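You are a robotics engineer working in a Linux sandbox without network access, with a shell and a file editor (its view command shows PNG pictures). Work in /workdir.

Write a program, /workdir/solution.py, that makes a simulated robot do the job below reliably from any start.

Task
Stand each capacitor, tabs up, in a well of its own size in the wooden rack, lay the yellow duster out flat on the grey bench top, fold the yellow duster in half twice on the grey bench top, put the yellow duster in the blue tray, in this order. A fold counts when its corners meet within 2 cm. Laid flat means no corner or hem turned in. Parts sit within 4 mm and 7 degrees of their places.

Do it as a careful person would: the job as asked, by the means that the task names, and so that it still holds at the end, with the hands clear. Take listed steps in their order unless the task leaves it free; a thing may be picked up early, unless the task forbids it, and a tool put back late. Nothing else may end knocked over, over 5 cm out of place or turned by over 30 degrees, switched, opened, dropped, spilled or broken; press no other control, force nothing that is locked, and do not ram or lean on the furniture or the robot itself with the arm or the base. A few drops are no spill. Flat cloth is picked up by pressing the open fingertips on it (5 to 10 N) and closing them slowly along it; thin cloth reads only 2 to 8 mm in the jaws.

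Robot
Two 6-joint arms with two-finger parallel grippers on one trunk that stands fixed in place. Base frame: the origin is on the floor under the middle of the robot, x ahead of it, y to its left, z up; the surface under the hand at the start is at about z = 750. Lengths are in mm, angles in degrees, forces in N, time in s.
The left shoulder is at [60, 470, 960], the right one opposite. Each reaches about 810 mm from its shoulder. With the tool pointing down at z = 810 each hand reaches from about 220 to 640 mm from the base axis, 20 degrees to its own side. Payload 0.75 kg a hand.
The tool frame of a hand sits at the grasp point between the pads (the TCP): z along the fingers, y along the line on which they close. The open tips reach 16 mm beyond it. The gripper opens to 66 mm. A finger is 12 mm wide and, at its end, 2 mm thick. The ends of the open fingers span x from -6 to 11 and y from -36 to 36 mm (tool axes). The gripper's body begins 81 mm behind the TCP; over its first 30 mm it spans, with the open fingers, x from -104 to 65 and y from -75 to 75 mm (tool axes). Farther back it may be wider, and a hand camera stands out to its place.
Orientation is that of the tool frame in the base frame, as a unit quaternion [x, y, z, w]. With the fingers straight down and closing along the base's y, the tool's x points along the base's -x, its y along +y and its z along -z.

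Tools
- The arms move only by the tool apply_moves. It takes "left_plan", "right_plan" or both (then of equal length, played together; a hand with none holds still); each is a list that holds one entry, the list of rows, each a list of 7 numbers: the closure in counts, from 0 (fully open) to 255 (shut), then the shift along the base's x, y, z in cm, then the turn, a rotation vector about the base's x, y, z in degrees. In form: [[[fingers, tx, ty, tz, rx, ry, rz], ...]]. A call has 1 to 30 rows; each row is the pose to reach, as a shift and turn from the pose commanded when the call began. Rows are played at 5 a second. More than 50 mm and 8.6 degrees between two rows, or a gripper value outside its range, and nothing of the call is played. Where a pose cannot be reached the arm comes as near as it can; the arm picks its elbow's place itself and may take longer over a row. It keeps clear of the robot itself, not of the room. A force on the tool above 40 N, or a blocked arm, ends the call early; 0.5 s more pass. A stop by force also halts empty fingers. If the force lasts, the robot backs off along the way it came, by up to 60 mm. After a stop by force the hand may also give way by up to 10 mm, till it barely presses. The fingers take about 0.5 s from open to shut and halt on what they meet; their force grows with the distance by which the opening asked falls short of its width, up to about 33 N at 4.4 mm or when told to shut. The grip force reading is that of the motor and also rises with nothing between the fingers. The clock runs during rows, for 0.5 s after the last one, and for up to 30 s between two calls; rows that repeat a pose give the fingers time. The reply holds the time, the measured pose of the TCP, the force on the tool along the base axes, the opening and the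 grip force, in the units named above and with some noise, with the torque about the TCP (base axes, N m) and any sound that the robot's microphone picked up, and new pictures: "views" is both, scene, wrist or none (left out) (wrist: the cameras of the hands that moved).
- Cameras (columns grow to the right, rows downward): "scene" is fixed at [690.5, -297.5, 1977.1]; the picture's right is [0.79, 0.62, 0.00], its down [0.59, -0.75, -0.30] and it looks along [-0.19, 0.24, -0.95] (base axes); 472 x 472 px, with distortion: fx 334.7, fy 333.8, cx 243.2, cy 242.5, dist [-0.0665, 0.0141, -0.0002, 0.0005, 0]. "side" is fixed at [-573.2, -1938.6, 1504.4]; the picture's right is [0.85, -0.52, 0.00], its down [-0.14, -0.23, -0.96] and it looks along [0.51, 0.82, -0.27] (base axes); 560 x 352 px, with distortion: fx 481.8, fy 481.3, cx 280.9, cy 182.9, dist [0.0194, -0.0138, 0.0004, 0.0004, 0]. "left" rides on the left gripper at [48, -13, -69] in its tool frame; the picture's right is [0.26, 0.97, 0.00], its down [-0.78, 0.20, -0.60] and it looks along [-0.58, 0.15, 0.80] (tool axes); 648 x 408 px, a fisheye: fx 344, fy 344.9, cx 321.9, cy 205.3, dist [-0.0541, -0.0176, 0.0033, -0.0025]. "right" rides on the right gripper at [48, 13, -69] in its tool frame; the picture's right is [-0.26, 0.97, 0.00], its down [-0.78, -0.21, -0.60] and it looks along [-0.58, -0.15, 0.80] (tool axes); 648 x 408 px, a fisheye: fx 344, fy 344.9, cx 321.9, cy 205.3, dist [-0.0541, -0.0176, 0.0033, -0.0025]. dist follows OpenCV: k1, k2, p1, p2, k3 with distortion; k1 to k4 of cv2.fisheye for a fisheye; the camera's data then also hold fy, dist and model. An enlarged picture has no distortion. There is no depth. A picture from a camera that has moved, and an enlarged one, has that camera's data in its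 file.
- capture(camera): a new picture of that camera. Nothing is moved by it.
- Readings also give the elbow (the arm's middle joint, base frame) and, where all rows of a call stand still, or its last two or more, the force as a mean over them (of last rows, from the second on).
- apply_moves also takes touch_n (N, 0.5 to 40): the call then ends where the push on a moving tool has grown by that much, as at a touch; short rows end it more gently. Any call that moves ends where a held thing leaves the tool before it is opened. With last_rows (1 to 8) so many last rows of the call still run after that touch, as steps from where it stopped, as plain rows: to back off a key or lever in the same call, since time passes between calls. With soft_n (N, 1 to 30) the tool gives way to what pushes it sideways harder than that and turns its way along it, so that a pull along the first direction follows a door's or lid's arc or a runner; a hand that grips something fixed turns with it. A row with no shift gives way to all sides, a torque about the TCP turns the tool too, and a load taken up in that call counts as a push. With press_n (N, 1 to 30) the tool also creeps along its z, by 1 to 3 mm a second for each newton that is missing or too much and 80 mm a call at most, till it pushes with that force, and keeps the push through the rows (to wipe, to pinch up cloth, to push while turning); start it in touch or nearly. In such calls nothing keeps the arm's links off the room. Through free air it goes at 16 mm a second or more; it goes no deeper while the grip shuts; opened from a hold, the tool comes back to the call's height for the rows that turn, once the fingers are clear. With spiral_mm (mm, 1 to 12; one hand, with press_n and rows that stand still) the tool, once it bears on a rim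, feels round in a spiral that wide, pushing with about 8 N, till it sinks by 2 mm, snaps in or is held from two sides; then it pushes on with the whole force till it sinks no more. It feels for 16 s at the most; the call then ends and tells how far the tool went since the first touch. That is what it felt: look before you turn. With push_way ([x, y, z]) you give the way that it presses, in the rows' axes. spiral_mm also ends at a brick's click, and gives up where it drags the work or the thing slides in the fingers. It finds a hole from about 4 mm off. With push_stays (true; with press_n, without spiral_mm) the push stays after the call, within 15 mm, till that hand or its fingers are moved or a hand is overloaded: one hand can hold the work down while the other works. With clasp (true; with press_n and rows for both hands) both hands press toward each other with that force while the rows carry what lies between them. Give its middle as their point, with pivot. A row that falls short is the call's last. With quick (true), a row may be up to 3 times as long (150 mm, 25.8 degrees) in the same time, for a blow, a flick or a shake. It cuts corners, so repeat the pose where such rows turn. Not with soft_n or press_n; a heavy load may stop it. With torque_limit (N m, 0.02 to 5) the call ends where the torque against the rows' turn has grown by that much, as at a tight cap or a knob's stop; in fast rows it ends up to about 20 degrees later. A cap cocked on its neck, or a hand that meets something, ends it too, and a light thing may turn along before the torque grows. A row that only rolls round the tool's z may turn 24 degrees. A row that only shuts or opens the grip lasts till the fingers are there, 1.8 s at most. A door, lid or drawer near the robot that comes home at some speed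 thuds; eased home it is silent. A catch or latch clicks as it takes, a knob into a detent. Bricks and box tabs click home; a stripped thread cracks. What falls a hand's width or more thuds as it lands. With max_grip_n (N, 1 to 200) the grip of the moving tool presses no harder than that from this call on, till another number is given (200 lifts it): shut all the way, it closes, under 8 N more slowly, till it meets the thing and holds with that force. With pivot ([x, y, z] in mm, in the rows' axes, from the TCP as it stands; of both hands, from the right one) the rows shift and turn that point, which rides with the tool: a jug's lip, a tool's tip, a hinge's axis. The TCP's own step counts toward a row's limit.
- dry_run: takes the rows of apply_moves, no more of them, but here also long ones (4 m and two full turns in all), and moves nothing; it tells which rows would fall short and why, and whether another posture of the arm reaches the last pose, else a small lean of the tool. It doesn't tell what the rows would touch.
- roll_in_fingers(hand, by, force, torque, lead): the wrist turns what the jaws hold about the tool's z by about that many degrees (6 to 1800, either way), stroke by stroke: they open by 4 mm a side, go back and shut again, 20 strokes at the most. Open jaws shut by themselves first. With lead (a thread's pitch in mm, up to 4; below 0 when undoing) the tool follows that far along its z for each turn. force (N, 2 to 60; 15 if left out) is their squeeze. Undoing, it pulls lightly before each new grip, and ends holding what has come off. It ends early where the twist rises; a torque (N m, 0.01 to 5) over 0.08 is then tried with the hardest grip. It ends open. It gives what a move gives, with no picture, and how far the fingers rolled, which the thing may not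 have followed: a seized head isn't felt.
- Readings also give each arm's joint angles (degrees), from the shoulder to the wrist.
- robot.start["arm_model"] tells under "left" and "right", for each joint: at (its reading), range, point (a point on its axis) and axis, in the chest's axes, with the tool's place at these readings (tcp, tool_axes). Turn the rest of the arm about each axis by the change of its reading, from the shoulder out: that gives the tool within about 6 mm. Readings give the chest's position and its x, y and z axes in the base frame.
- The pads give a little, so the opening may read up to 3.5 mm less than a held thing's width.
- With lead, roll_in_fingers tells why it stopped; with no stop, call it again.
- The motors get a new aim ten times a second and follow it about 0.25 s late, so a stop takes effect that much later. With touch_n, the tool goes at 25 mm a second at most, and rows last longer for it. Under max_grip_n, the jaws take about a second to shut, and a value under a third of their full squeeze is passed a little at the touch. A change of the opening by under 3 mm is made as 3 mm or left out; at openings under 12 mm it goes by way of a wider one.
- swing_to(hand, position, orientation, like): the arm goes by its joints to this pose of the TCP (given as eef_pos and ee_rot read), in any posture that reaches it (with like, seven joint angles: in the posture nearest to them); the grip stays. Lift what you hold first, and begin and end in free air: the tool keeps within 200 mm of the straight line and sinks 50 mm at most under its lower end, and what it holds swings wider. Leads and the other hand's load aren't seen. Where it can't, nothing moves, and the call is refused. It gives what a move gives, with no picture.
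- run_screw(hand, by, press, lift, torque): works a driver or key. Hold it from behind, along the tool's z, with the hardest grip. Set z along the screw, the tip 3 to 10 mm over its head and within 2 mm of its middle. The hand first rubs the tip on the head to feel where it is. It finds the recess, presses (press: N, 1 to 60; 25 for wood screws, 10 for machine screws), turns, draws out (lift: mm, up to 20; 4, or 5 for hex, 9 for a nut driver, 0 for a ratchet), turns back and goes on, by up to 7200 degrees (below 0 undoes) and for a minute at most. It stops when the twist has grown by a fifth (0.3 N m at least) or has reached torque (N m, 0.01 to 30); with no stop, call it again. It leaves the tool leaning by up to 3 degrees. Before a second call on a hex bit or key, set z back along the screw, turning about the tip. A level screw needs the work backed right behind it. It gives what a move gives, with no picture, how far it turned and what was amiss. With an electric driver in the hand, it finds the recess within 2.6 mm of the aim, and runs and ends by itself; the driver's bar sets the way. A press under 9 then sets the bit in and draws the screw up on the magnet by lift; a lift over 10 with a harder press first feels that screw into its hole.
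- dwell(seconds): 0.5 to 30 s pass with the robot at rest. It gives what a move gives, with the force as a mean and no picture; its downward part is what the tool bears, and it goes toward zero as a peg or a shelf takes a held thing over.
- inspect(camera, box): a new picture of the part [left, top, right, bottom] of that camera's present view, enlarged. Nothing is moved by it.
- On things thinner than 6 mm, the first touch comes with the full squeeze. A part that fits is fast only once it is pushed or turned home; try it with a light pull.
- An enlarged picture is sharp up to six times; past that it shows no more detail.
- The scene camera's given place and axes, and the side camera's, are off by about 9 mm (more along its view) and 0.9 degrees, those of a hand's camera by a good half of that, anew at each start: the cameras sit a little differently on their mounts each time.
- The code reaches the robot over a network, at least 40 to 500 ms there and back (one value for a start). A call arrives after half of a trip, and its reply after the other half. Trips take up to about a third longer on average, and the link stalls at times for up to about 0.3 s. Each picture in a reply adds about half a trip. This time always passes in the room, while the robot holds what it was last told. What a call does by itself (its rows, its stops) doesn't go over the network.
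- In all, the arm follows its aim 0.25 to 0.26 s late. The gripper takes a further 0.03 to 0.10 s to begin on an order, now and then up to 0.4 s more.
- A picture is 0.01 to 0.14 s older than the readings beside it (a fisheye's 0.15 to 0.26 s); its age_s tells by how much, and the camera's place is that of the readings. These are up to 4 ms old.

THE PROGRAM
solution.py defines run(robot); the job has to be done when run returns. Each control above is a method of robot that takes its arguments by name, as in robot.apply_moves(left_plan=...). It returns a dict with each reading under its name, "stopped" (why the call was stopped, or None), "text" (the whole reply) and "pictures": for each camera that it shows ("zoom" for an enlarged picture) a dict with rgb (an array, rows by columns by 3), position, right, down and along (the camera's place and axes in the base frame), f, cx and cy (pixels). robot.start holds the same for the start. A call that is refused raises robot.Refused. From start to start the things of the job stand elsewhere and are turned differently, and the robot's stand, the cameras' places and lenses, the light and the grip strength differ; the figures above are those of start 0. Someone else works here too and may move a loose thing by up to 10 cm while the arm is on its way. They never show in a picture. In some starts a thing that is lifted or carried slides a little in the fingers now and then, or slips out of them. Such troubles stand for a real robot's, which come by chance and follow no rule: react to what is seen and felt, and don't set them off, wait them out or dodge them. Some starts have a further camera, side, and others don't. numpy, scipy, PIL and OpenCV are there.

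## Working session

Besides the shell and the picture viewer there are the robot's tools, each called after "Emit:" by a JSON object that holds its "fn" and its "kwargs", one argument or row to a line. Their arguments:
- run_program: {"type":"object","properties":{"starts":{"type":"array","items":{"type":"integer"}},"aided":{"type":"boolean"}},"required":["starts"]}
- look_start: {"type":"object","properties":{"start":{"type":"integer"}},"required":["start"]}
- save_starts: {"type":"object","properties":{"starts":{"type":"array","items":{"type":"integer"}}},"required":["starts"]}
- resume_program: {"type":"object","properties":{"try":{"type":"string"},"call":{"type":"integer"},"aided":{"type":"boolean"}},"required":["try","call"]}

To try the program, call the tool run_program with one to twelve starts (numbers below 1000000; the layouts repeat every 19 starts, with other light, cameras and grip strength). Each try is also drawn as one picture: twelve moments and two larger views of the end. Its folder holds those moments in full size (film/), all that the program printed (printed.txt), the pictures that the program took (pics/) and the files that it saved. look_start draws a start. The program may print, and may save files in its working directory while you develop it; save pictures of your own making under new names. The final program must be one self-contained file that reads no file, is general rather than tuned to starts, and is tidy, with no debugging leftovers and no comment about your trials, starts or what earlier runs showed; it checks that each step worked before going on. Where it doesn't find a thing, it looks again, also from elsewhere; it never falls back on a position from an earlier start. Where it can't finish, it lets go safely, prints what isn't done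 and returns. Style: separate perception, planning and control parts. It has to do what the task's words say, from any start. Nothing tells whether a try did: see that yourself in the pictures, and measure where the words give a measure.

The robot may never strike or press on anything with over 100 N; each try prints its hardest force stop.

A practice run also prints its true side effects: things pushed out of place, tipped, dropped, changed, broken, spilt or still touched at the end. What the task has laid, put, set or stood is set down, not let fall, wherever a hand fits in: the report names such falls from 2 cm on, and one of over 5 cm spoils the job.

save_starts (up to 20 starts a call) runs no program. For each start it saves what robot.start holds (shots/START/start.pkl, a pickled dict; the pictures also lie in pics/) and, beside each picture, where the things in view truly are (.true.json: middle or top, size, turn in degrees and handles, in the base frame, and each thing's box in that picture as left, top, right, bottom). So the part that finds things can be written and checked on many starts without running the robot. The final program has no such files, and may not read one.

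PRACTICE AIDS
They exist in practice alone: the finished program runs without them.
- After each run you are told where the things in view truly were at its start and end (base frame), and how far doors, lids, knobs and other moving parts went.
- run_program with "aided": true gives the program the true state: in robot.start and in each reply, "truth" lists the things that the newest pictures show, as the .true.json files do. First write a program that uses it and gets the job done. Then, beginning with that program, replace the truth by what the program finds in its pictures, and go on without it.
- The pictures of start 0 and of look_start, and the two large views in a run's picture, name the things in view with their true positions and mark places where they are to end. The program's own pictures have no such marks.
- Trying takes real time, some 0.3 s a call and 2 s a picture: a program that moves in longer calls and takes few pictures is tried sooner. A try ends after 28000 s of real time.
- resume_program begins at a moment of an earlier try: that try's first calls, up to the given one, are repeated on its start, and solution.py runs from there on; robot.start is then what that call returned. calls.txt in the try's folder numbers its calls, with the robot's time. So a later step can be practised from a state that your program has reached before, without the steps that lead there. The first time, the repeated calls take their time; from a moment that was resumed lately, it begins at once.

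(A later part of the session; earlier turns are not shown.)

```bash
cd /workdir && cat src/k_racking.py src/gb_duster_plans.py
```

```text
# ======================================================================================================
# The job: the capacitors
# ======================================================================================================

TRAVEL_Z = 875.0                             # an empty hand at this height passes over everything that stands


def travel(rig, room, arm, pose):
    """Takes an empty hand to a pose, over the things on the bench."""
    rig.go(arm, *route_over(room, arm.pose, pose, hand_points(FULL_OPENING), floor=TRAVEL_Z))


def track_rack(room, view, hidden):
    """Corrects the rack's pose from a picture; tells whether that shows it about where it was."""
    sighting = fit_rack(view, room.rack, level=True, hidden=hidden | hidden_by_capacitors(room, view))
    if sighting is None or not sighting.sure:
        return False
    change = pose_change(inverse(room.rack) @ sighting.pose)[[0, 1, 5]]
    x, y, yaw = np.linalg.solve(sighting.information + np.diag([4.0, 4.0, 20.0]), sighting.information @ change)
    room.place_rack(room.rack @ level_pose(x, y, 0, np.radians(yaw)))
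    return True


def list_capacitors(room, views, masks):
    """Replaces what is known of the capacitors by what these views show."""
    middle = level_pose(room.bench[0, 3] - 100, room.wall - 330, BENCH_Z, 0)
    found = find_standing(views, masks, middle, (500, 660))
    seated = find_standing(views, masks, lifted(room.rack, -WELL_DEPTH), RACK_SIZE + 30)
    room.capacitors = []
    for well, (kind, _) in enumerate(WELLS):
        if any(each.kind == kind and flat_distance(each.foot, room.well_floor(well)) < 5 for _, each in seated):
            room.capacitors.append(Capacitor(kind, make_pose(room.well_floor(well)), well))
    for _, each in found:
        if room.open_bench(each.foot[None])[0] and sum(other.kind == each.kind for other in room.capacitors) < 2:
            room.capacitors.append(each)


def scout(rig, room, turn_number):
    """Looks for the rack and all capacitors anew; each turn looks from somewhat other places."""
    arm, pictures = rig.left, []
    arm.closure = 0.0
    for pose in scouting_poses(room, arm.model, 35 * min(turn_number, 1) * heading(2.4 * turn_number)):
        travel(rig, room, arm, pose)
        pictures.append(hand_view(rig, arm))
    if not any([track_rack(room, view, hidden) for view, hidden in pictures[::-1]][:3]):
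        rig.go(arm, resting_pose('left'))
        rack_from_above(rig, room)
    list_capacitors(room, *zip(*pictures))


def sight_standing(rig, arm, capacitor):
    """Looks at a capacitor from just above it; gives its foot, or None if it isn't there."""
    view, hidden = hand_view(rig, arm)
    found = find_standing([view], [hidden], make_pose(capacitor.foot), (110, 110), (capacitor.kind,), step=1.0)
    near = [each for score, each in found if score > 0.3 and flat_distance(each.foot, capacitor.foot) < 8]
    return fit_standing(view, near[0], hidden) if near else None


def holds(arm, kind):
    return -4.5 < arm.opening - 2 * kind.radius < 2.5 and arm.grip_force > 8


def take_capacitor(rig, room, capacitor, lean, yaw):
    """Grips an upright capacitor; gives the hold."""
    arm, kind = rig.left, capacitor.kind
    held = upright_hold(kind, lean)
    arm.closure = closure_for(2 * kind.radius + GRIP_ROOM)
    travel(rig, room, arm, lifted(hand_for(held, capacitor.foot, yaw), 48))
    foot = sight_standing(rig, arm, capacitor)
    if foot is None:
        raise Trouble(f'the {kind.name} capacitor is not where it was')
    capacitor.pose = make_pose(foot)
    grip = hand_for(held, foot, yaw)
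    rig.go(arm, lifted(grip, 30), grip, speed=80)
    rig.settle(arm, grip, tolerance=2.0, tries=2)
    rig.grip({arm: 0.0}, rows=4)
    if not holds(arm, kind):
        raise Trouble(f'the fingers missed the {kind.name} capacitor')
    arm.friction.expect_new_load()
    view, hidden = hand_view(rig, arm)
    held = shifted(held, (inverse(arm.pose) @ make_pose(foot) - held)[:3, 3] * (1, 0, 1))
    return Hold(kind, held, view.placed(arm.model.seat), hidden)


def carry_capacitor(rig, room, capacitor, hold, foot, yaw):
    """Carries a capacitor till its foot is there, and looks; tells if it has stayed fast, and if the rack is in its place."""
    arm = rig.left
    points = np.vstack([hand_points(arm.opening), Capacitor(hold.kind, hold.pose).hull(4)])
    rig.go(arm, *route_over(room, arm.pose, hand_for(hold.pose, foot, yaw), points, (capacitor,)), speed=120)
    view, hidden = hand_view(rig, arm)
    if not holds(arm, hold.kind):
        raise Trouble(f'the {hold.kind.name} capacitor has slipped out')
    slide = hold.update(view.placed(arm.model.seat))
    capacitor.pose = arm.pose @ hold.pose
    return slide < 2, track_rack(room, view, hidden)


def let_go(rig, capacitor):
    arm = rig.left
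    rig.grip({arm: 2 * capacitor.kind.radius + RELEASE_ROOM}, rows=2)
    arm.friction.expect_new_load()
    rig.go(arm, lifted(arm.pose, 50), speed=100, free=False)


def stand_in_well(rig, room, capacitor, hold, well):
    """Lowers a held capacitor into a well; if it meets the rim, it is lifted and aimed anew."""
    arm, misses, rack_sought = rig.left, 0, False
    for _ in range(12):
        _, yaw = best_yaw(room, arm.model, capacitor, hold.pose, room.well_floor(well), RELEASE_ROOM)
        if yaw is None:
            raise Trouble(f'there is no way into the {hold.kind.name} well')

        def over_rim(height):
            aside = (misses > 1) * 1.5 * heading(2.4 * misses)
            return hand_for(hold.pose, room.well_floor(well) + aside + (WELL_DEPTH + height) * UP, yaw)

        fast, rack_seen = carry_capacitor(rig, room, capacitor, hold, room.well_floor(well) + (WELL_DEPTH + 20) * UP, yaw)
        if not rack_seen and not rack_sought:
            carry_capacitor(rig, room, capacitor, hold, np.array([300.0, room.wall - 200, TRAVEL_Z]), yaw)
            rack_from_above(rig, room)
            rack_sought = True
        elif fast:
            rig.go(arm, over_rim(4), speed=50)
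            rig.settle(arm, over_rim(4), tolerance=1.3, tries=3)
            rig.go(arm, over_rim(-7), speed=20, free=False)
            if (arm.pose @ hold.pose)[2, 3] < RACK_TOP_Z - 3.5:
                rig.go(arm, over_rim(-WELL_DEPTH - 1.5), speed=30, free=False)
                if (arm.pose @ hold.pose)[2, 3] < RACK_TOP_Z - WELL_DEPTH + 5:
                    capacitor.well, capacitor.pose = well, make_pose(room.well_floor(well))
                    return let_go(rig, capacitor)
            rig.go(arm, over_rim(20), speed=50, free=False)
            misses, rack_sought = misses + 1, False
    raise Trouble(f'the {hold.kind.name} capacitor does not go into its well')


def set_capacitor_down(rig, room, capacitor, hold):
    """Stands a held capacitor on the nearest free part of the bench."""
    arm = rig.left
    for foot in free_spots(room, capacitor, arm.position):
        _, yaw = best_yaw(room, arm.model, capacitor, hold.pose, foot, RELEASE_ROOM)
        if yaw is not None:
            carry_capacitor(rig, room, capacitor, hold, foot + 20 * UP, yaw)
            rig.go(arm, hand_for(hold.pose, foot + 6 * UP, yaw), speed=50)
            rig.go(arm, hand_for(hold.pose, foot - 1.5 * UP, yaw), speed=20, free=False)
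            capacitor.pose = make_pose(foot)
            return let_go(rig, capacitor)


def back_off(rig, arm):
    """Takes an empty hand straight up, clear of the things on the bench."""
    rig.grip({arm: min(FULL_OPENING, arm.opening + RELEASE_ROOM)})
    rig.go(arm, lifted(arm.pose, max(0.0, TRAVEL_Z - arm.position[2])), speed=80, free=False)


def move_capacitor(rig, room, capacitor, well, lean, yaw):
    """Takes one capacitor to its well; if that fails, the hand ends empty and clear, and the trouble is passed on."""
    arm, hold = rig.left, None
    try:
        hold = take_capacitor(rig, room, capacitor, lean, yaw)
        stand_in_well(rig, room, capacitor, hold, well)
    except Trouble:
        if hold is not None and holds(arm, hold.kind):
            set_capacitor_down(rig, room, capacitor, hold)
        back_off(rig, arm)
        raise


def rack_capacitors(rig, room, views):
    """Stands all capacitors in their wells, and sees that they are there."""
    arm = rig.left
    list_capacitors(room, views, [hidden_by_fingers(view, view.pose @ inverse(arm.model.seat), FULL_OPENING) for view in views])
    if len(room.capacitors) < len(WELLS):
        scout(rig, room, 0)
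    for turn_number in range(8):
        try:
            while (transfer := next_transfer(room, arm.model)) is not None:
                move_capacitor(rig, room, *transfer)
        except Trouble as trouble:
            print(f'Looking again: {trouble}.')
        scout(rig, room, turn_number)
        if not any(room.free_wells(kind) for kind in KINDS):
            return
    raise Trouble('not all capacitors are in their wells')


# ======================================================================================================
# Planning: handling the duster
# ======================================================================================================

PLEAT_OPENING, PLEAT_TAIL, PLEAT_DEPTH = 44.0, 10.0, 13.0   # of a pinch at a corner: its width, and its distance from the edges
EDGE_SPAN = DUSTER_SIZE[1] - 2 * (PLEAT_TAIL + PLEAT_OPENING) + 6   # between two such pinches on a short edge


def tip_pose(point, axes):
    return make_pose(np.asarray(point, float) - axes @ TIP, axes)


def degrees_of(vector):
    return float(np.degrees(bearing(vector)))


def hands_gap(first, second, opening=20.0):
    """How near two hands come to each other."""
    points = hand_points(opening)
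    return cKDTree(carry(first, points)).query(carry(second, points))[0].min()


def within_reach(model, point, axes):
    """The pose with the fingertips at `point` that is tilted outward from these axes as little as the arm needs, or None."""
    outward = unit(at_height(point - model.chain.shoulder, 0.0))
    for tilt in np.radians(np.arange(0, 76, 3)):
        pose = tip_pose(point, turn(tilt * np.cross(outward, UP)) @ axes)
        if ease_of(model, pose) > 8:
            return pose
    return None


def carrying_pose(room, arm, point, yaw, lean, tilt=0.0):
    """A pose with the fingertips at `point` or, if something is in the way there, above it; `tilt` swings them to the left."""
    axes = turn(np.radians(tilt) * heading(np.radians(yaw))) @ tool_axes(yaw, lean)
    for rise in np.arange(0.0, 160.0, 4.0):
        pose = within_reach(arm.model, point + rise * UP, axes)
        if pose is not None and room.clearance(pose, 10.0) > 5:
            return pose
    raise Trouble(f'the {arm.side} hand does not get to {np.round(point)}')


def finely(stops, spacing=45.0):
    """Rows of numbers that begin with a point, with more put in so that the points are `spacing` apart at most."""
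    stops = np.array(stops, float)
    rows = [stops[:1]]
    for first, second in zip(stops, stops[1:]):
        rows.append(np.linspace(first, second, int(np.linalg.norm((second - first)[..., :3], axis=-1).max() / spacing) + 2)[1:])
    return np.concatenate(rows)


def single_route(room, arm, stops):
    """Poses through stops of x, y, z of the fingertips, yaw and lean."""
    return [carrying_pose(room, arm, stop[:3], *stop[3:]) for stop in finely(stops)]


def pair_routes(room, arms, stops):
    """Routes for two hands through stops that each hold x, y, z, yaw, lean and perhaps tilt for both; the hands lean apart as needed."""
    routes = {arm: [] for arm in arms}
    for stop in finely(stops):
        across = np.cross(UP, unit(at_height(stop[1, :3] - stop[0, :3], 0.0)))
        for spread in np.radians(np.arange(0, 41, 4)):
            poses = [carrying_pose(room, arm, each[:3], *each[3:]) for arm, each in zip(arms, stop)]
            poses = [within_reach(arm.model, carry(pose, TIP), turn(way * spread * across) @ pose[:3, :3])
                     for arm, pose, way in zip(arms, poses, (-1, 1))]
            if all(pose is not None for pose in poses) and hands_gap(*poses) > 16:
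                break
        else:
            raise Trouble('the hands would meet')
        for arm, pose in zip(arms, poses):
            routes[arm].append(pose)
    return routes


def abreast(x, y, z, lean, yaw=0.0):
    """A stop for the left and the right hand that hold a short edge across `yaw`."""
    left = EDGE_SPAN / 2 * heading(np.radians(yaw + 90))
    return [np.r_[(x, y, z) + way * left, yaw - 12 * way, lean] for way in (1, -1)]


def joint_route(arm, start, end, count=10):
    """Poses from one to the other, along which the joints turn evenly."""
    joints = [arm.model.joints_for(pose) for pose in (start, end)]
    if joints[0] is None or joints[1] is None:
        raise Trouble(f'the {arm.side} arm does not reach {np.round(end[:3, 3])}')
    return [arm.model.tool(each) for each in np.linspace(*joints, count + 1)[1:]]


@dataclass(eq=False)
class Touch:
    """How a hand comes down on the duster; its fingers close across `yaw`, and it slides by `slide` while it presses."""
    arm: object
    point: np.ndarray
    yaw: float
    lean: float = 0.0
    opening: float = PLEAT_OPENING
    slide: np.ndarray = field(default_factory=lambda: np.zeros(3))

    def pose(self, height=0.0, share=0.0):
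        axes = tool_axes(self.yaw, self.lean)
        lower_edge = TIP + (5 * np.clip(self.lean / 10, -1, 1), 0, 0)
        return make_pose(at_height(self.point + share * self.slide, CLOTH_Z + height) - axes @ lower_edge, axes)

    def hover(self):
        pose = self.pose(20) @ make_pose((0, 0, -40))
        return within_reach(self.arm.model, carry(pose, TIP), pose[:3, :3])

    def possible(self, room, ease):
        return (all(ease_of(self.arm.model, self.pose(15, share)) > ease for share in (0, 1))
                and all(room.clearance(self.pose(0, share), self.opening) > 3 for share in (0, 0.7))
                and self.hover() is not None and room.clearance(self.hover(), self.opening) > 3)


def fitted(room, touch, play=0.0, least=-40.0):
    """The possible touch that is most like this one in its lean and, within `play` degrees, in its yaw; or None."""
    ways = itertools.product(np.arange(-play, play + 1, 8.0), np.arange(-84.0, 85.0, 3.0), (9.0, 3.0))
    for yaw, lean, ease in sorted(ways, key=lambda way: abs(way[0]) + abs(way[1]) - 2 * way[2]):
        changed = replace(touch, yaw=touch.yaw + yaw, lean=touch.lean + lean)
        if least <= changed.lean < 45 and changed.possible(room, ease):
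            return changed
    return None


def corner_touch(arm, point, along, inward):
    """A pinch at the corner `point` that closes `along` one edge, with the hand facing out over that edge."""
    middle = point + along * (PLEAT_TAIL + PLEAT_OPENING / 2) + inward * PLEAT_DEPTH
    return Touch(arm, middle, degrees_of(-inward), 20.0)


def square_to(along, toward):
    """The level direction at right angles to `along` that points to the side of `toward`."""
    across = np.cross(UP, along)
    return across * np.sign(across @ toward)


def outward_touch(room, arms, corner, side):
    """A pinch at a corner that closes along one of its sides and faces out over it, by the hand of that end; or None."""
    along = corner.sides[side]
    inward = square_to(along, corner.inward)
    arm = arms[0] if np.cross(along, inward)[2] < 0 else arms[1]
    return fitted(room, corner_touch(arm, corner.point, along, inward), 24, least=-10.0)


def any_touch(room, arms, point, opening, yaws=()):
    """A pinch at a point by whichever hand gets there best, with one of these yaws if any are given; or None."""
    touches = []
    for arm in arms:
        natural = degrees_of(point - arm.model.chain.shoulder)
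        for yaw in yaws or natural + np.array([0, 40, -40, 90, -90]):
            touch = fitted(room, Touch(arm, point, yaw, 5.0, opening))
            if touch is not None:
                touches.append((abs(touch.lean) + 0.15 * abs(np.degrees(wrapped(np.radians(yaw - natural)))), touch))
    return min(touches, key=lambda each: each[0], default=(0, None))[1]


def lane(room):
    """The near end and the middle line of the strip between the tray and the rack on which the duster is handled."""
    right = carry(room.tray, box_corners(TRAY_SIZE))[:, 1].max()
    left = carry(room.rack, box_corners(RACK_SIZE))[:, 1].min()
    near = max(room.bench[0, 3] - BENCH_SIZE[0] / 2, STAND_FRONT + 58)
    return near, min(right + DUSTER_SIZE[1] / 2 + 12, (right + left) / 2)


def hanging_pose(room, arm):
    """Where a hand holds the duster high enough for the other one to take its lowest corner."""
    return tip_pose((395.0, lane(room)[1] + 25 * (arm.sign - 0.6), 1380.0), tool_axes(-70 * arm.sign, 85))


def level_hand(arm, point, distance=0.0, yaw=95.0):
    """A hand that points across the bench from its own side, at a point so far ahead of its TCP."""
    return make_pose(point, tool_axes(-yaw * arm.sign, 88)) @ make_pose((0, 0, -distance))


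def first_touch(room, arms, footprint):
    """How to take up a duster that lies anyhow: at a corner if one shows, else at an outlying part."""
    for corner in footprint.corners():
        along = corner.sides[np.argmax(np.abs(corner.sides[:, 1]))]
        wish = corner_touch(None, corner.point, along, square_to(along, corner.inward))
        touch = any_touch(room, arms, wish.point + 4 * corner.inward, 40.0, (wish.yaw, wish.yaw - 180))
        if corner.likeness > 0.25 and touch is not None:
            return touch
    points = footprint.points[::97]
    inner = points[footprint.value(footprint.depth(), points) > 14]
    reach = flat_distance(inner, footprint.points.mean(0)) - np.maximum(0.0, inner[:, 0] - 480)
    for point in inner[np.argsort(-reach)][::4]:
        touch = any_touch(room, arms, point, 54.0)
        if touch is not None:
            return touch
    raise Trouble('the duster is out of reach')


def apex_touch(room, arms, footprint, keeper):
    """With the duster laid out from its diagonal: a pinch at one of its two tips; or None.

    It is the tip that a short edge joins to the keeper's corner, or with no keeper the one that lies on top.
    """
    tips = []
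    for arm, corner, side in itertools.product(arms, footprint.corners(), (0, 1)):
        way, short, long = at_height(arm.tip - corner.point, 0.0), corner.sides[side], corner.sides[1 - side]
        if corner.likeness > 0.4 and 170 < np.linalg.norm(way) < 305 and unit(way) @ short > 0.93:
            touch = outward_touch(room, arms, corner, side)
            if touch is not None and touch.arm is not arm:
                tips.append((3 * (arm is keeper) + footprint.follows(corner.point + 55 * short + 150 * long, long), touch))
    return max(tips, key=lambda tip: tip[0], default=(0, None))[1]


def far_corner_touches(room, arms, footprint):
    """Pinches at the two corners of a short edge that lies across, on the far side of the duster; or None."""
    corners = [corner for corner in footprint.corners() if corner.true]
    for left, right in itertools.permutations(corners, 2):
        along = unit(right.point - left.point)
        inward = np.cross(along, UP)
        if (-45 < flat_distance(left.point, right.point) - DUSTER_SIZE[1] < 12 and inward[0] < -0.6
                and min(left.inward @ unit(inward + along), right.inward @ unit(inward - along)) > 0.9):
            touches = [fitted(room, replace(corner_touch(arm, corner.point, way, inward), yaw=degrees_of(-inward) - 12 * arm.sign,
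                                            lean=32.0, slide=way * PLEAT_OPENING / 2), 24)
                       for arm, corner, way in zip(arms, (left, right), (along, -along))]
            if all(touches) and hands_gap(*(touch.pose(0, 1) for touch in touches)) > 12:
                return touches
    return None


def pair_fitted(room, choices, play):
    """The first of several choices of two touches that both hands can make at once."""
    for choice in choices:
        touches = [fitted(room, touch, play) for touch in choice]
        if all(touches) and min(hands_gap(*(touch.pose(0, share) for touch in touches)) for share in (0, 1)) > 12:
            return touches
    raise Trouble('the hands do not get to their places on the duster')


def far_edge_touches(room, arms):
    """Where the pleats on a short edge are set down and opened, as far out as the duster's length needs."""
    near, middle = lane(room)
    return pair_fitted(room, ([Touch(arm, np.array([near + x, middle + arm.sign * (EDGE_SPAN / 2 - 3), CLOTH_Z]), -12.0 * arm.sign, 36.0,
                                     slide=np.array([4, arm.sign * 0.75 * PLEAT_OPENING, 0])) for arm in arms]
                              for x in range(372, 280, -12)), 24)


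def smoothing_touches(room, arms, footprint):
    """Strokes near the far corners of the open duster that draw it smooth, and wholly onto the bench."""
    near, middle = lane(room)
    points = footprint.points
    far, aside = np.percentile(points[:, 0], 99), np.median(points[:, 1])
    shift = np.array([np.clip(near + 12 - np.percentile(points[:, 0], 0.3), 14, 70), np.clip(middle - aside, -30, 30), 0])
    return pair_fitted(room, ([Touch(arm, np.array([far - back, aside + arm.sign * (DUSTER_SIZE[1] / 2 - inset), CLOTH_Z]),
                                     -24.0 * arm.sign, 28.0, 40.0, shift + (0, 12 * arm.sign, 0)) for arm in arms]
                              for back in (30, 50, 75, 100) for inset in (32, 52)), 24)


def first_fold_touches(room, arms, footprint):
    """Pinches at the middles of the long edges."""
    right, left = footprint.halving_points(footprint.frame()[0][:3, 0], (13, 13))
    yaw = degrees_of(left - right)
    return pair_fitted(room, ([Touch(arms[0], left, yaw - 180, 12.0, 50.0), Touch(arms[1], right, yaw, lean, 50.0)]
                              for lean in (12.0, 24.0)), 0)


def second_fold_touches(room, arms, footprint):
    """Pinches through both layers, at the middle of the first crease and at that of the open edge."""
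    far, near = footprint.halving_points(footprint.frame()[0][:3, 1], (17, 15))
    yaw = degrees_of(far - near)
    return pair_fitted(room, ([Touch(arms[0], far, yaw, 3.0, 60.0), Touch(arms[1], near, yaw, lean, 60.0)]
                              for lean in (22.0, 26.0, 30.0, 34.0)), 0)


def crease_routes(room, touches, travel, path):
    """Routes for the hands that hold a crease which is to be laid down in the direction `travel`.

    A stop of the path has x, y and z of the crease's middle, how far each hand's fingers are tilted back, and the share
    of their lean that the hands keep.
    """
    arms = [touch.arm for touch in touches]
    between = arms[0].tip - arms[1].tip
    along = square_to(travel, between)
    half, swing = (np.linalg.norm(between) / 2 + 2) * along, np.degrees(wrapped(bearing(along) - bearing(between)))
    backs = [-np.sign(heading(np.radians(touch.yaw + 90)) @ travel) for touch in touches]
    return pair_routes(room, arms, [[np.r_[stop[:3] + way * half, touch.yaw + swing, touch.lean * stop[5], back * tilt]
                                     for touch, way, back, tilt in zip(touches, (1, -1), backs, stop[3:5])] for stop in np.array(path, float)])


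def crease_touch(room, arm, footprint):
    """A grip round the middle of the folded duster's right edge."""
    pose, _ = footprint.frame()
    point = footprint.chord(pose[:3, 3], pose[:3, 1])[0] + 11 * pose[:3, 1]
    touch = fitted(room, Touch(arm, point, degrees_of(pose[:3, 0]), 5.0, 30.0))
    if touch is None:
        raise Trouble('the folded duster is out of reach')
    return touch


def tray_route(room, arm):
    """The way on which the folded duster is drawn by its right edge over the tray's rim, and let down inside."""
    turned = wrapped(yaw_of(room.tray), np.pi / 2)
    half = np.abs(carry(level_pose(0, 0, 0, yaw_of(room.tray) - turned), TRAY_SIZE / 2))[1]
    tray, yaw = level_pose(*room.tray[:2, 3], 0.0, turned), degrees_of(arm.pose[:3, 1]) - 90
    stops = [np.r_[carry(tray, stop), np.degrees(turned), 5] for stop in
             ((-10, half + 25, 815), (0, half - 25, 815), (0, 30, 790), (0, -75, 768))]
    return single_route(room, arm, [np.r_[arm.tip + (10, -20, 25), yaw, 5]] + stops)
```

```bash
cd /workdir && cat src/l_spreading.py src/m_folding.py dev_m4.py
```

```text
# ======================================================================================================
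# The job: looking at the duster, and what the fingers do on it
# ======================================================================================================

def look_at_duster(rig, room, level=CLOTH_Z):
    """The duster's footprint from the scene camera; the hands' cameras fill in what their arms hide."""
    def masked(view, hidden):
        return view, hidden | view.covered_by(np.vstack([rack_points(room.rack, 2), at_height(rack_points(room.rack, 2), BENCH_Z)]))

    view = rig.overview()
    whole = Footprint([masked(view, hidden_by_arms(rig, view))], Grid(at_level(room.bench, level), BENCH_SIZE + (60, 0), 3.0))
    if not whole.cloth.any():
        raise Trouble('the duster is not in sight')
    low, high = whole.points.min(0) - 45, whole.points.max(0) + 45
    grid = Grid(make_pose((low + high) / 2), high - low, 1.0)
    view = rig.overview(np.vstack(whole.outlines)[:, None] + circle(25, 8)[0])
    pictures = [masked(view, hidden_by_arms(rig, view))]
    footprint = Footprint(pictures, grid)
    if len(footprint.unseen_border()) > 20:
        footprint = Footprint(pictures + [masked(*hand_view(rig, arm)) for arm in rig.arms], grid)
    return footprint


def holds_cloth(arm):
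    return arm.closure == closure_for(0) and arm.opening > 0.9


def check_holds(*arms):
    if not all(holds_cloth(arm) for arm in arms):
        raise Trouble('the duster is not in the fingers')


def carry_duster(rig, routes, speed=150.0):
    rig.move(routes, speed=speed, spin=40.0, free=False)
    check_holds(*routes)


def high_pose(arm, pose, height=TRAVEL_Z):
    """The pose above this one from which an empty hand passes over everything."""
    return within_reach(arm.model, at_height(carry(pose, TIP), max(height, carry(pose, TIP)[2])), pose[:3, :3])


def go_empty(rig, goals):
    """Takes empty hands to these poses, over the things on the bench."""
    rig.move({arm: [high_pose(arm, arm.pose), *joint_route(arm, high_pose(arm, arm.pose), high_pose(arm, pose)), pose]
              for arm, pose in goals.items()}, speed=220.0, spin=55.0)


def stand_back(rig, *arms):
    go_empty(rig, {arm: resting_pose(arm.side) for arm in arms or rig.arms})


def hover(rig, touches):
    for touch in touches:
        touch.arm.closure = closure_for(touch.opening)
    go_empty(rig, {touch.arm: touch.hover() for touch in touches})


def aim(rig, touches, footprint, window=80):
    """Takes the hands over their places, and corrects these by what their own cameras show."""
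    hover(rig, touches)
    for touch in touches:
        drift = footprint.drift(*hand_view(rig, touch.arm), touch.point, window)
        if drift is None:
            raise Trouble('the duster is not where it was')
        touch.point = touch.point + drift


def press_on(rig, touches, force):
    rig.move({touch.arm: [touch.pose(15), touch.pose(3)] for touch in touches}, speed=80, free=False)
    rig.press({touch.arm: [touch.pose()] * 3 for touch in touches}, force)


def slide_along(rig, touches, shares, force, openings=None):
    return rig.press({touch.arm: [touch.pose(0, share) for share in shares] for touch in touches}, force, openings)


def pinch_up(rig, touches, force):
    """Presses the open fingertips on the duster, closes them along it, and lifts the pleats a little."""
    press_on(rig, touches, force)
    if any(touch.slide.any() for touch in touches):
        slide_along(rig, touches, np.linspace(0.2, 1, 5), force, np.linspace(touches[0].opening, 18, 5))
    for _ in range(3):
        if not slide_along(rig, touches, [1], force, [0.0])['stopped']:
            break
    for lighter in (2, -1):
        slide_along(rig, touches, [1] * 3, lighter)
    carry_duster(rig, {touch.arm: [touch.pose(12, 1)] for touch in touches}, speed=30)


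def lift_off(rig, *arms):
    rig.move({arm: [within_reach(arm.model, arm.tip + 22 * (UP - arm.pose[:3, 2]), arm.pose[:3, :3])] for arm in arms},
             speed=100, free=False)


def open_pleats(rig, touches):
    """Sets the pleats down, and opens the pressed fingers to draw them flat."""
    press_on(rig, touches, 4)
    opening = touches[0].opening
    slide_along(rig, touches, np.r_[np.linspace(0, 1, 7)[1:], 1, 1], 4, np.r_[np.linspace(8, opening, 6)[1:], [opening] * 3])
    rig.press({touch.arm: [touch.arm.pose] * 2 for touch in touches}, 0)
    lift_off(rig, *(touch.arm for touch in touches))


def drag(rig, touches):
    """Slides the duster along under the pressed fingertips."""
    hover(rig, touches)
    press_on(rig, touches, 2)
    rows = int(max(np.linalg.norm(touch.slide) for touch in touches) / 9) + 2
    slide_along(rig, touches, np.r_[np.linspace(0, 1, rows)[1:], 1, 1], 2)
    lift_off(rig, *(touch.arm for touch in touches))


def release(rig, *arms):
    rig.grip({arm: 30.0 for arm in arms})
    lift_off(rig, *arms)


# ======================================================================================================
# The job: laying the duster out flat
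# ======================================================================================================

def hang_up(rig, room, arm):
    """Lifts the duster by one hand till it hangs free, while the other one makes ready below."""
    other, pose = rig.other(arm), hanging_pose(room, arm)
    other.closure = 0.0
    start = high_pose(arm, arm.pose, 900.0)
    carry_duster(rig, {arm: [start, *joint_route(arm, start, pose)]}, speed=180)
    go_empty(rig, {other: level_hand(other, arm.tip - 450 * UP, 230)})


def find_lowest_corner(rig, holder):
    """The free hand looks at the hanging duster from the side; gives its lowest point."""
    def sight(near):
        view, hidden = hand_view(rig, arm)
        ray = lowest_ray(view, hidden, near)
        if ray is None:
            raise Trouble('the hanging duster is not in sight')
        return view.position, ray

    arm = rig.other(holder)
    tip = passing(*sight(holder.tip), holder.tip)
    for yaws in ((112, 80), (82, 114), (110, 78)):
        sights = []
        for yaw in yaws:
            rig.go(arm, level_hand(arm, tip - 15 * UP, 165, yaw), speed=200)
            sights.append(sight(tip))
        point, miss = crossing(*zip(*sights))
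        step = np.linalg.norm(point - tip)
        if miss < 7 and step < 70:
            return point
        tip = tip + (point - tip) * min(1.0, 60 / step)
    return tip


def take_lowest_corner(rig, holder):
    """The free hand grips the corner that hangs lowest."""
    arm = rig.other(holder)
    for _ in range(3):
        point = find_lowest_corner(rig, holder) + 18 * UP
        rig.go(arm, level_hand(arm, point, 100), level_hand(arm, point), speed=90)
        rig.grip({arm: 0.0})
        if holds_cloth(arm):
            return
        arm.closure = 0.0
        rig.go(arm, level_hand(arm, point, 100), level_hand(arm, holder.tip - 450 * UP, 230))
    raise Trouble('the fingers miss the lowest corner')


def hold_level(rig, room, holder, x, z, yaws):
    """Brings the two hands, one above the other, to the same height, with the duster just slack between them."""
    arms, middle = rig.arms, lane(room)[1] + 20
    span = 0.93 * np.linalg.norm(holder.tip - rig.other(holder).tip)
    half_way = {arm: np.r_[x - 40, middle + arm.sign * 0.35 * span, z + 70 + (0.33 if arm is holder else -0.33) * span,
                           -75 * arm.sign, 65] for arm in arms}
    stops = [[np.r_[arm.tip, (-70 if arm is holder else -95) * arm.sign, 85] for arm in arms], [half_way[arm] for arm in arms],
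             [np.r_[x, middle + arm.sign * span / 2, z, yaw, 35] for arm, yaw in zip(arms, yaws)]]
    carry_duster(rig, pair_routes(room, arms, stops))
    return span


def hold_by_diagonal(rig, room, holder):
    """Passes the duster from hand to hand till they hold opposite corners; gives the upper hand, and how often it was passed."""
    for passes in range(5):
        hang_up(rig, room, holder)
        take_lowest_corner(rig, holder)
        if np.linalg.norm(rig.left.tip - rig.right.tip) > 0.85 * np.hypot(*DUSTER_SIZE):
            return holder, passes
        hold_level(rig, room, holder, lane(room)[0] + 140, 1100.0, (-55, 55))
        rig.grip({holder: FULL_OPENING})
        rig.go(holder, shifted(holder.pose, (0, 120 * holder.sign, 30)))
        holder = rig.other(holder)
    raise Trouble('the duster does not hang out')


def lay_from_diagonal(rig, room, holder, keeper):
    """Lays the duster down as two triangles whose tips trail; gives the pinch for one of these, and the footprint."""
    near, middle = lane(room)
    yaws = [(10 if arm is keeper else -55) * arm.sign for arm in rig.arms]
    span = hold_level(rig, room, holder, near + 220, 1060.0, yaws)
    right = middle - (235 if keeper is rig.left else 205)
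    path = ((220, 1060, 35), (310, 1010, 35), (290, 950, 30), (190, 880, 20), (90, 815, 10), (20, 775, 5))
    carry_duster(rig, pair_routes(room, rig.arms, [
        [(near + x, right + (arm is rig.left) * span, z, yaw, lean) for arm, yaw in zip(rig.arms, yaws)] for x, z, lean in path]))
    footprint = look_at_duster(rig, room)
    touch = apex_touch(room, rig.arms, footprint, keeper)
    if touch is None:
        raise Trouble('no third corner of the duster lies open')
    return touch, footprint


def raise_edge(rig, room):
    """Lifts the duster by the short edge between the hands till it hangs free."""
    (near, middle), (left, right) = lane(room), rig.arms
    centre, yaw = (left.tip + right.tip) / 2, degrees_of(left.tip - right.tip) - 90
    start = [np.r_[arm.tip + 30 * UP, degrees_of(arm.pose[:3, 1]) - 90, 25] for arm in rig.arms]
    stops = [start, abreast(*centre[:2], 880, 35, 0.7 * yaw), abreast(near + 140, middle, 1060, 55, 0.1 * yaw),
             abreast(near + 12, middle, 1150, 70)]
    carry_duster(rig, pair_routes(room, rig.arms, stops))


def lay_away(rig, room):
    """Lays the hanging duster out away from the robot, after a stroke over the bench that unrolls its free corners."""
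    near, middle = lane(room)

    def along(*path):
        return pair_routes(room, rig.arms, [abreast(near + x, middle, z, lean) for x, z, lean in path])

    carry_duster(rig, along((12, 1150, 70), (30, 1110, 70), (110, 1050, 70), (330, 1030, 70), (300, 1100, 72), (240, 1150, 72), (12, 1150, 70)), 200)
    touches = far_edge_touches(room, rig.arms)
    end = touches[0].point[0] - near
    carry_duster(rig, along((12, 1150, 70), (22, 1118, 70), (52, 1080, 70), (end - 170, 945, 60), (end - 45, 810, 42), (end - 10, 775, 38)), 130)
    open_pleats(rig, touches)
    stand_back(rig)
    drag(rig, smoothing_touches(room, rig.arms, look_at_duster(rig, room)))


def take_by_short_edge(rig, room, footprint):
    """Gets from any heap to a pleat in each hand, at the two ends of a short edge.

    Only a pleat that was pinched on a flat corner lets that corner lie flat again, so it takes two such.
    """
    touch = first_touch(room, rig.arms, footprint)
    hover(rig, [touch])
    pinch_up(rig, [touch], 7)
    for lays in range(5):
        holder, passes = hold_by_diagonal(rig, room, touch.arm)
        keeper = holder if lays > 0 and passes == 0 else None
        touch, footprint = lay_from_diagonal(rig, room, holder, keeper)
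        other = rig.other(touch.arm)
        release(rig, *([touch.arm] if other is keeper else rig.arms))
        if other is not keeper:
            stand_back(rig, other)
        aim(rig, [touch], footprint)
        pinch_up(rig, [touch], 7)
        if other is keeper:
            return
    raise Trouble('the duster does not open out')


def put_down(rig, room):
    """Lets the duster down on the bench anyhow, if a hand holds it, and takes the hands back."""
    holder = max(filter(holds_cloth, rig.arms), key=lambda arm: arm.tip[2], default=None)
    others = [arm for arm in rig.arms if arm is not holder]
    rig.grip({arm: max(arm.opening, 45.0) for arm in others})
    for arm in others:
        stand_back(rig, arm)
    if holder is not None:
        (near, middle), sign = lane(room), holder.sign
        route = single_route(room, holder, [(near + 190, middle - 50 * sign, 1230, -50 * sign, 60), (near + 50, middle + 90 * sign, 775, -50 * sign, 10)])
        start = high_pose(holder, holder.pose, 900.0)
        rig.move({holder: [start, *joint_route(holder, start, route[0]), *route]}, free=False)
        release(rig, holder)
        stand_back(rig, holder)


def lies_flat(footprint):
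    """Whether the duster lies open along the lane, with no corner or hem turned in."""
    points = footprint.rectangle(DUSTER_SIZE, 10)
    return points is not None and abs(unit(points[1] - points[0])[0]) > 0.96


def lay_out_flat(rig, room):
    """Lays the duster out flat on the bench; gives its footprint."""
    for attempt in range(7):
        try:
            stand_back(rig)
            footprint = look_at_duster(rig, room)
            if lies_flat(footprint):
                return footprint
            touches = far_corner_touches(room, rig.arms, footprint) if attempt % 3 else None
            if touches is None:
                take_by_short_edge(rig, room, footprint)
            else:
                aim(rig, touches, footprint)
                pinch_up(rig, touches, 7)
            raise_edge(rig, room)
            lay_away(rig, room)
        except Trouble as trouble:
            print(f'Taking the duster up anew: {trouble}.')
            put_down(rig, room)
    raise Trouble('the duster does not lie flat')


# ======================================================================================================
# The job: folding the duster, and putting it away
# ======================================================================================================

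AHEAD, RIGHT = np.array([1.0, 0.0, 0.0]), np.array([0.0, -1.0, 0.0])


FIRST_HANG = 268.0
FIRST_LAY = ((0, 955, 0), (2, 945, 30), (20, 918, 40), (58, 885, 40), (151, 800, 30), (183, 770, 22), (191, 765, 20))
SECOND_LAY = ((125, 910, 0, 30, 1), (125, 907, 5, 42, 0.45), (125, 905, 10, 55, 0), (110, 875, 10, 58, 0), (70, 840, 5, 58, 0),
              (17, 800, 0, 55, 0), (-17, 774, 0, 50, 0), (-25, 768, 0, 48, 0))


def fold_away(rig, room, footprint):
    """Lifts the duster by the middles of its long edges, and lays the halves down together, away from the robot."""
    touches = first_fold_touches(room, rig.arms, footprint)
    aim(rig, touches, footprint)
    pinch_up(rig, touches, 7)
    x, y = (rig.left.tip[0] + rig.right.tip[0]) / 2, lane(room)[1]
    rise = [(x, 790), (x - 10, 860), (x - 60, 950), (FIRST_HANG, 955)]
    carry_duster(rig, crease_routes(room, touches, AHEAD, [(x, y, z, 0, 0, 1) for x, z in rise]), 110)
    carry_duster(rig, crease_routes(room, touches, AHEAD, [(FIRST_HANG + x, y, z, tilt, tilt, 1) for x, z, tilt in FIRST_LAY]), 110)
    release(rig, *rig.arms)


def fold_rightward(rig, room, footprint):
    """Lifts the halved duster by the middles of its crease and its open edge, and lays it down toward the tray."""
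    touches = second_fold_touches(room, rig.arms, footprint)
    aim(rig, touches, footprint)
    pinch_up(rig, touches, 9)
    (x, y, _), middle = (rig.left.tip + rig.right.tip) / 2, lane(room)[1]
    path = [(x, middle + aside, *rest) for aside, *rest in SECOND_LAY]
    carry_duster(rig, crease_routes(room, touches, RIGHT, [(x, y, 790, 0, 0, 1), (x, y + 5, 830, 0, 5, 1), (x, y + 30, 915, 0, 15, 1), *path[:3]]), 110)
    carry_duster(rig, crease_routes(room, touches, RIGHT, path[2:]), 100)
    release(rig, *rig.arms)


def draw_into_tray(rig, room):
    arm = rig.right
    footprint = look_at_duster(rig, room, CLOTH_Z + 7)
    touch = crease_touch(room, arm, footprint)
    aim(rig, [touch], footprint)
    pinch_up(rig, [touch], 9)
    carry_duster(rig, {arm: tray_route(room, arm)}, 110)
    rig.grip({arm: 20.0})
    lift_off(rig, arm)
def ticket():
    for i in range(100):
        try: os.close(os.open('/tmp/ticket_%d'%i,os.O_CREAT|os.O_EXCL)); return i
        except FileExistsError: pass
def zoom(a,tag=''):
    v=rig.look(a,carry(a.pose,TIP)+36*box_corners(np.array([2.,2]))+5*UP); save_view(v,f'z{SPY.before+len(SPY.log):04d}_{tag}.png')
def material(fp,ts,pts,tag):
    out=[]
    for t,p in zip(ts,pts):
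        d=_drift(fp,*hand_view(rig,t.arm),p,80)
        low=carry(t.arm.pose,TIP+(5*np.clip(t.lean/10,-1,1),0,0)); e=low-p-(0 if d is None else d); f=heading(np.radians(t.yaw))
        roll=np.degrees(t.arm.pose[2,1])
        out.append(f"{t.arm.side[0]} drift {None if d is None else I(d[:2])} along {e@np.cross(UP,f):.1f} fwd {e@f:.1f} z {low[2]:.1f} roll {roll:.1f}")
    print('   mat',tag,' | '.join(out))
def pinch2(fp,ts,F,pics='',rows=6):
    pts=[t.point.copy() for t in ts]; aim(rig,ts,fp)
    rig.move({t.arm:[t.pose(15),t.pose(4)] for t in ts},speed=80,free=False)
    rig.press({t.arm:[t.pose()]*3 for t in ts},F); material(fp,ts,pts,'pressed')
    for t in ts:
        if t.arm.side[0] in pics: zoom(t.arm,'a')
    c0=tc(True); ops=np.linspace([t.opening for t in ts],[0,0],rows+1)[1:]
    for _ in range(4):
        left=ops[ops.max(1)<max(t.arm.opening for t in ts)-2]; left=left if len(left) else ops[-1:]
        if not slide_along(rig,ts,[1]*len(left),F,left)['stopped']: break
    print('   gather',I((tc(True)-c0)[:,:2]))
    for f in (2,-1): slide_along(rig,ts,[1]*3,f)
    carry_duster(rig,{t.arm:[t.pose(12,1)] for t in ts},speed=30)
    for t in ts:
        if t.arm.side[0] in pics: zoom(t.arm,'d')

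def routes(ts,travel,path,slack=0.):
    arms=[t.arm for t in ts]; between=ts[0].point-ts[1].point; along=square_to(travel,between)
    span=np.linalg.norm(carry(ts[0].pose(),TIP)-carry(ts[1].pose(),TIP))-slack
    half,swing=span/2*along,np.degrees(wrapped(bearing(along)-bearing(between)))
    backs=[-np.sign(heading(np.radians(t.yaw+90))@travel) for t in ts]
    return pair_routes(room,arms,[[np.r_[stop[:3]+way*half,t.yaw+swing,t.lean*stop[5],back*tilt] for t,way,back,tilt in zip(ts,(1,-1),backs,stop[3:5])] for stop in np.array(path,float)])
def fold1(fp,offset,lay,F=7,op=59.,depth=13,slack=0.,rows=6):
    right,left=fp.halving_points(fp.frame()[0][:3,0],(depth,depth)); yaw=degrees_of(left-right)
    ts=pair_fitted(room,([Touch(L,left,yaw-180,12.,op),Touch(R,right,yaw,lean,op)] for lean in (12.,24.)),0)
    for t in ts: t.point=t.point+offset*fp.frame()[0][:3,0]
    pinch2(fp,ts,F,rows=rows)
    x,y=(L.tip[0]+R.tip[0])/2,lane(room)[1]+8
    rise=[(x,790),(x-10,860),(x-60,950),(H0,lay[0][1])]
    carry_duster(rig,routes(ts,AHEAD,[(x,y,z,0,0,1) for x,z in rise],slack),110); hs('hang1',R); print('   ',hands())
    carry_duster(rig,routes(ts,AHEAD,[(H0+x,y,z,tilt,tilt,1) for x,z,tilt in lay],slack),110)
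    release(rig,*rig.arms); stand_back(rig); fp=look_at_duster(rig,room); c=tc()
    print('FOLD1 top shorter by',I(c[[3,2],0]-c[[0,1],0]),'lateral',I(c[[3,2],1]-c[[0,1],1]))
    return fp
def fold2(fp,depth,op,F,lay=SECOND_LAY,share=.5):
    far,near=fp.halving_points(fp.frame()[0][:3,1],(17,depth)); c=tc()
    near[1]=share*c[2:,1].mean()+(1-share)*c[:2,1].mean(); yaw=degrees_of(far-near)
    ts=pair_fitted(room,([Touch(L,far,yaw,3.,60.),Touch(R,near,yaw,lean,op)] for lean in (22.,26.,30.,34.)),0)
    pinch2(fp,ts,F,'r',8)
    (x,y,_),middle=(L.tip+R.tip)/2,lane(room)[1]
    path=[(x,middle+aside,*rest) for aside,*rest in lay]
    carry_duster(rig,routes(ts,RIGHT,[(x,y,790,0,0,1),(x,y+5,830,0,5,1),(x,y+30,915,0,15,1),*path[:3]],3),110); hs('hang2',R); print('   ',hands())
    carry_duster(rig,routes(ts,RIGHT,path[2:],3),100); hs('laid2',R)
    release(rig,*rig.arms); stand_back(rig); hs('FOLD2')


H0=248.
def laypath(drop,tilt): return ((0,968-drop,tilt*.6),(22,957-drop,tilt),(50,938-drop,tilt),(80,906-drop*.7,tilt),(175,800,min(tilt,35)),(207,770,min(tilt,22)),(215,765,min(tilt,20)))
def run(robot):
    k=ticket(); begin(robot,'053_start13/dragged'); gauge(); print('variant',k)
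    fp=look_at_duster(rig,room)
    fp=[lambda:fold1(fp,-15.3,laypath(0,0),9,47.,rows=8),lambda:fold1(fp,1,laypath(17,58),9,47.,rows=8)][k](); save('folded'); c=tc()
    if np.abs(c[[3,2],1]-c[[0,1],1]).mean()>8 or (c[[3,2],0]-c[[0,1],0]).mean()<-12: return
    fold2(fp,6.5,48.,[11,9]); look_at_duster(rig,room,CLOTH_Z+5); save('folded2')
```

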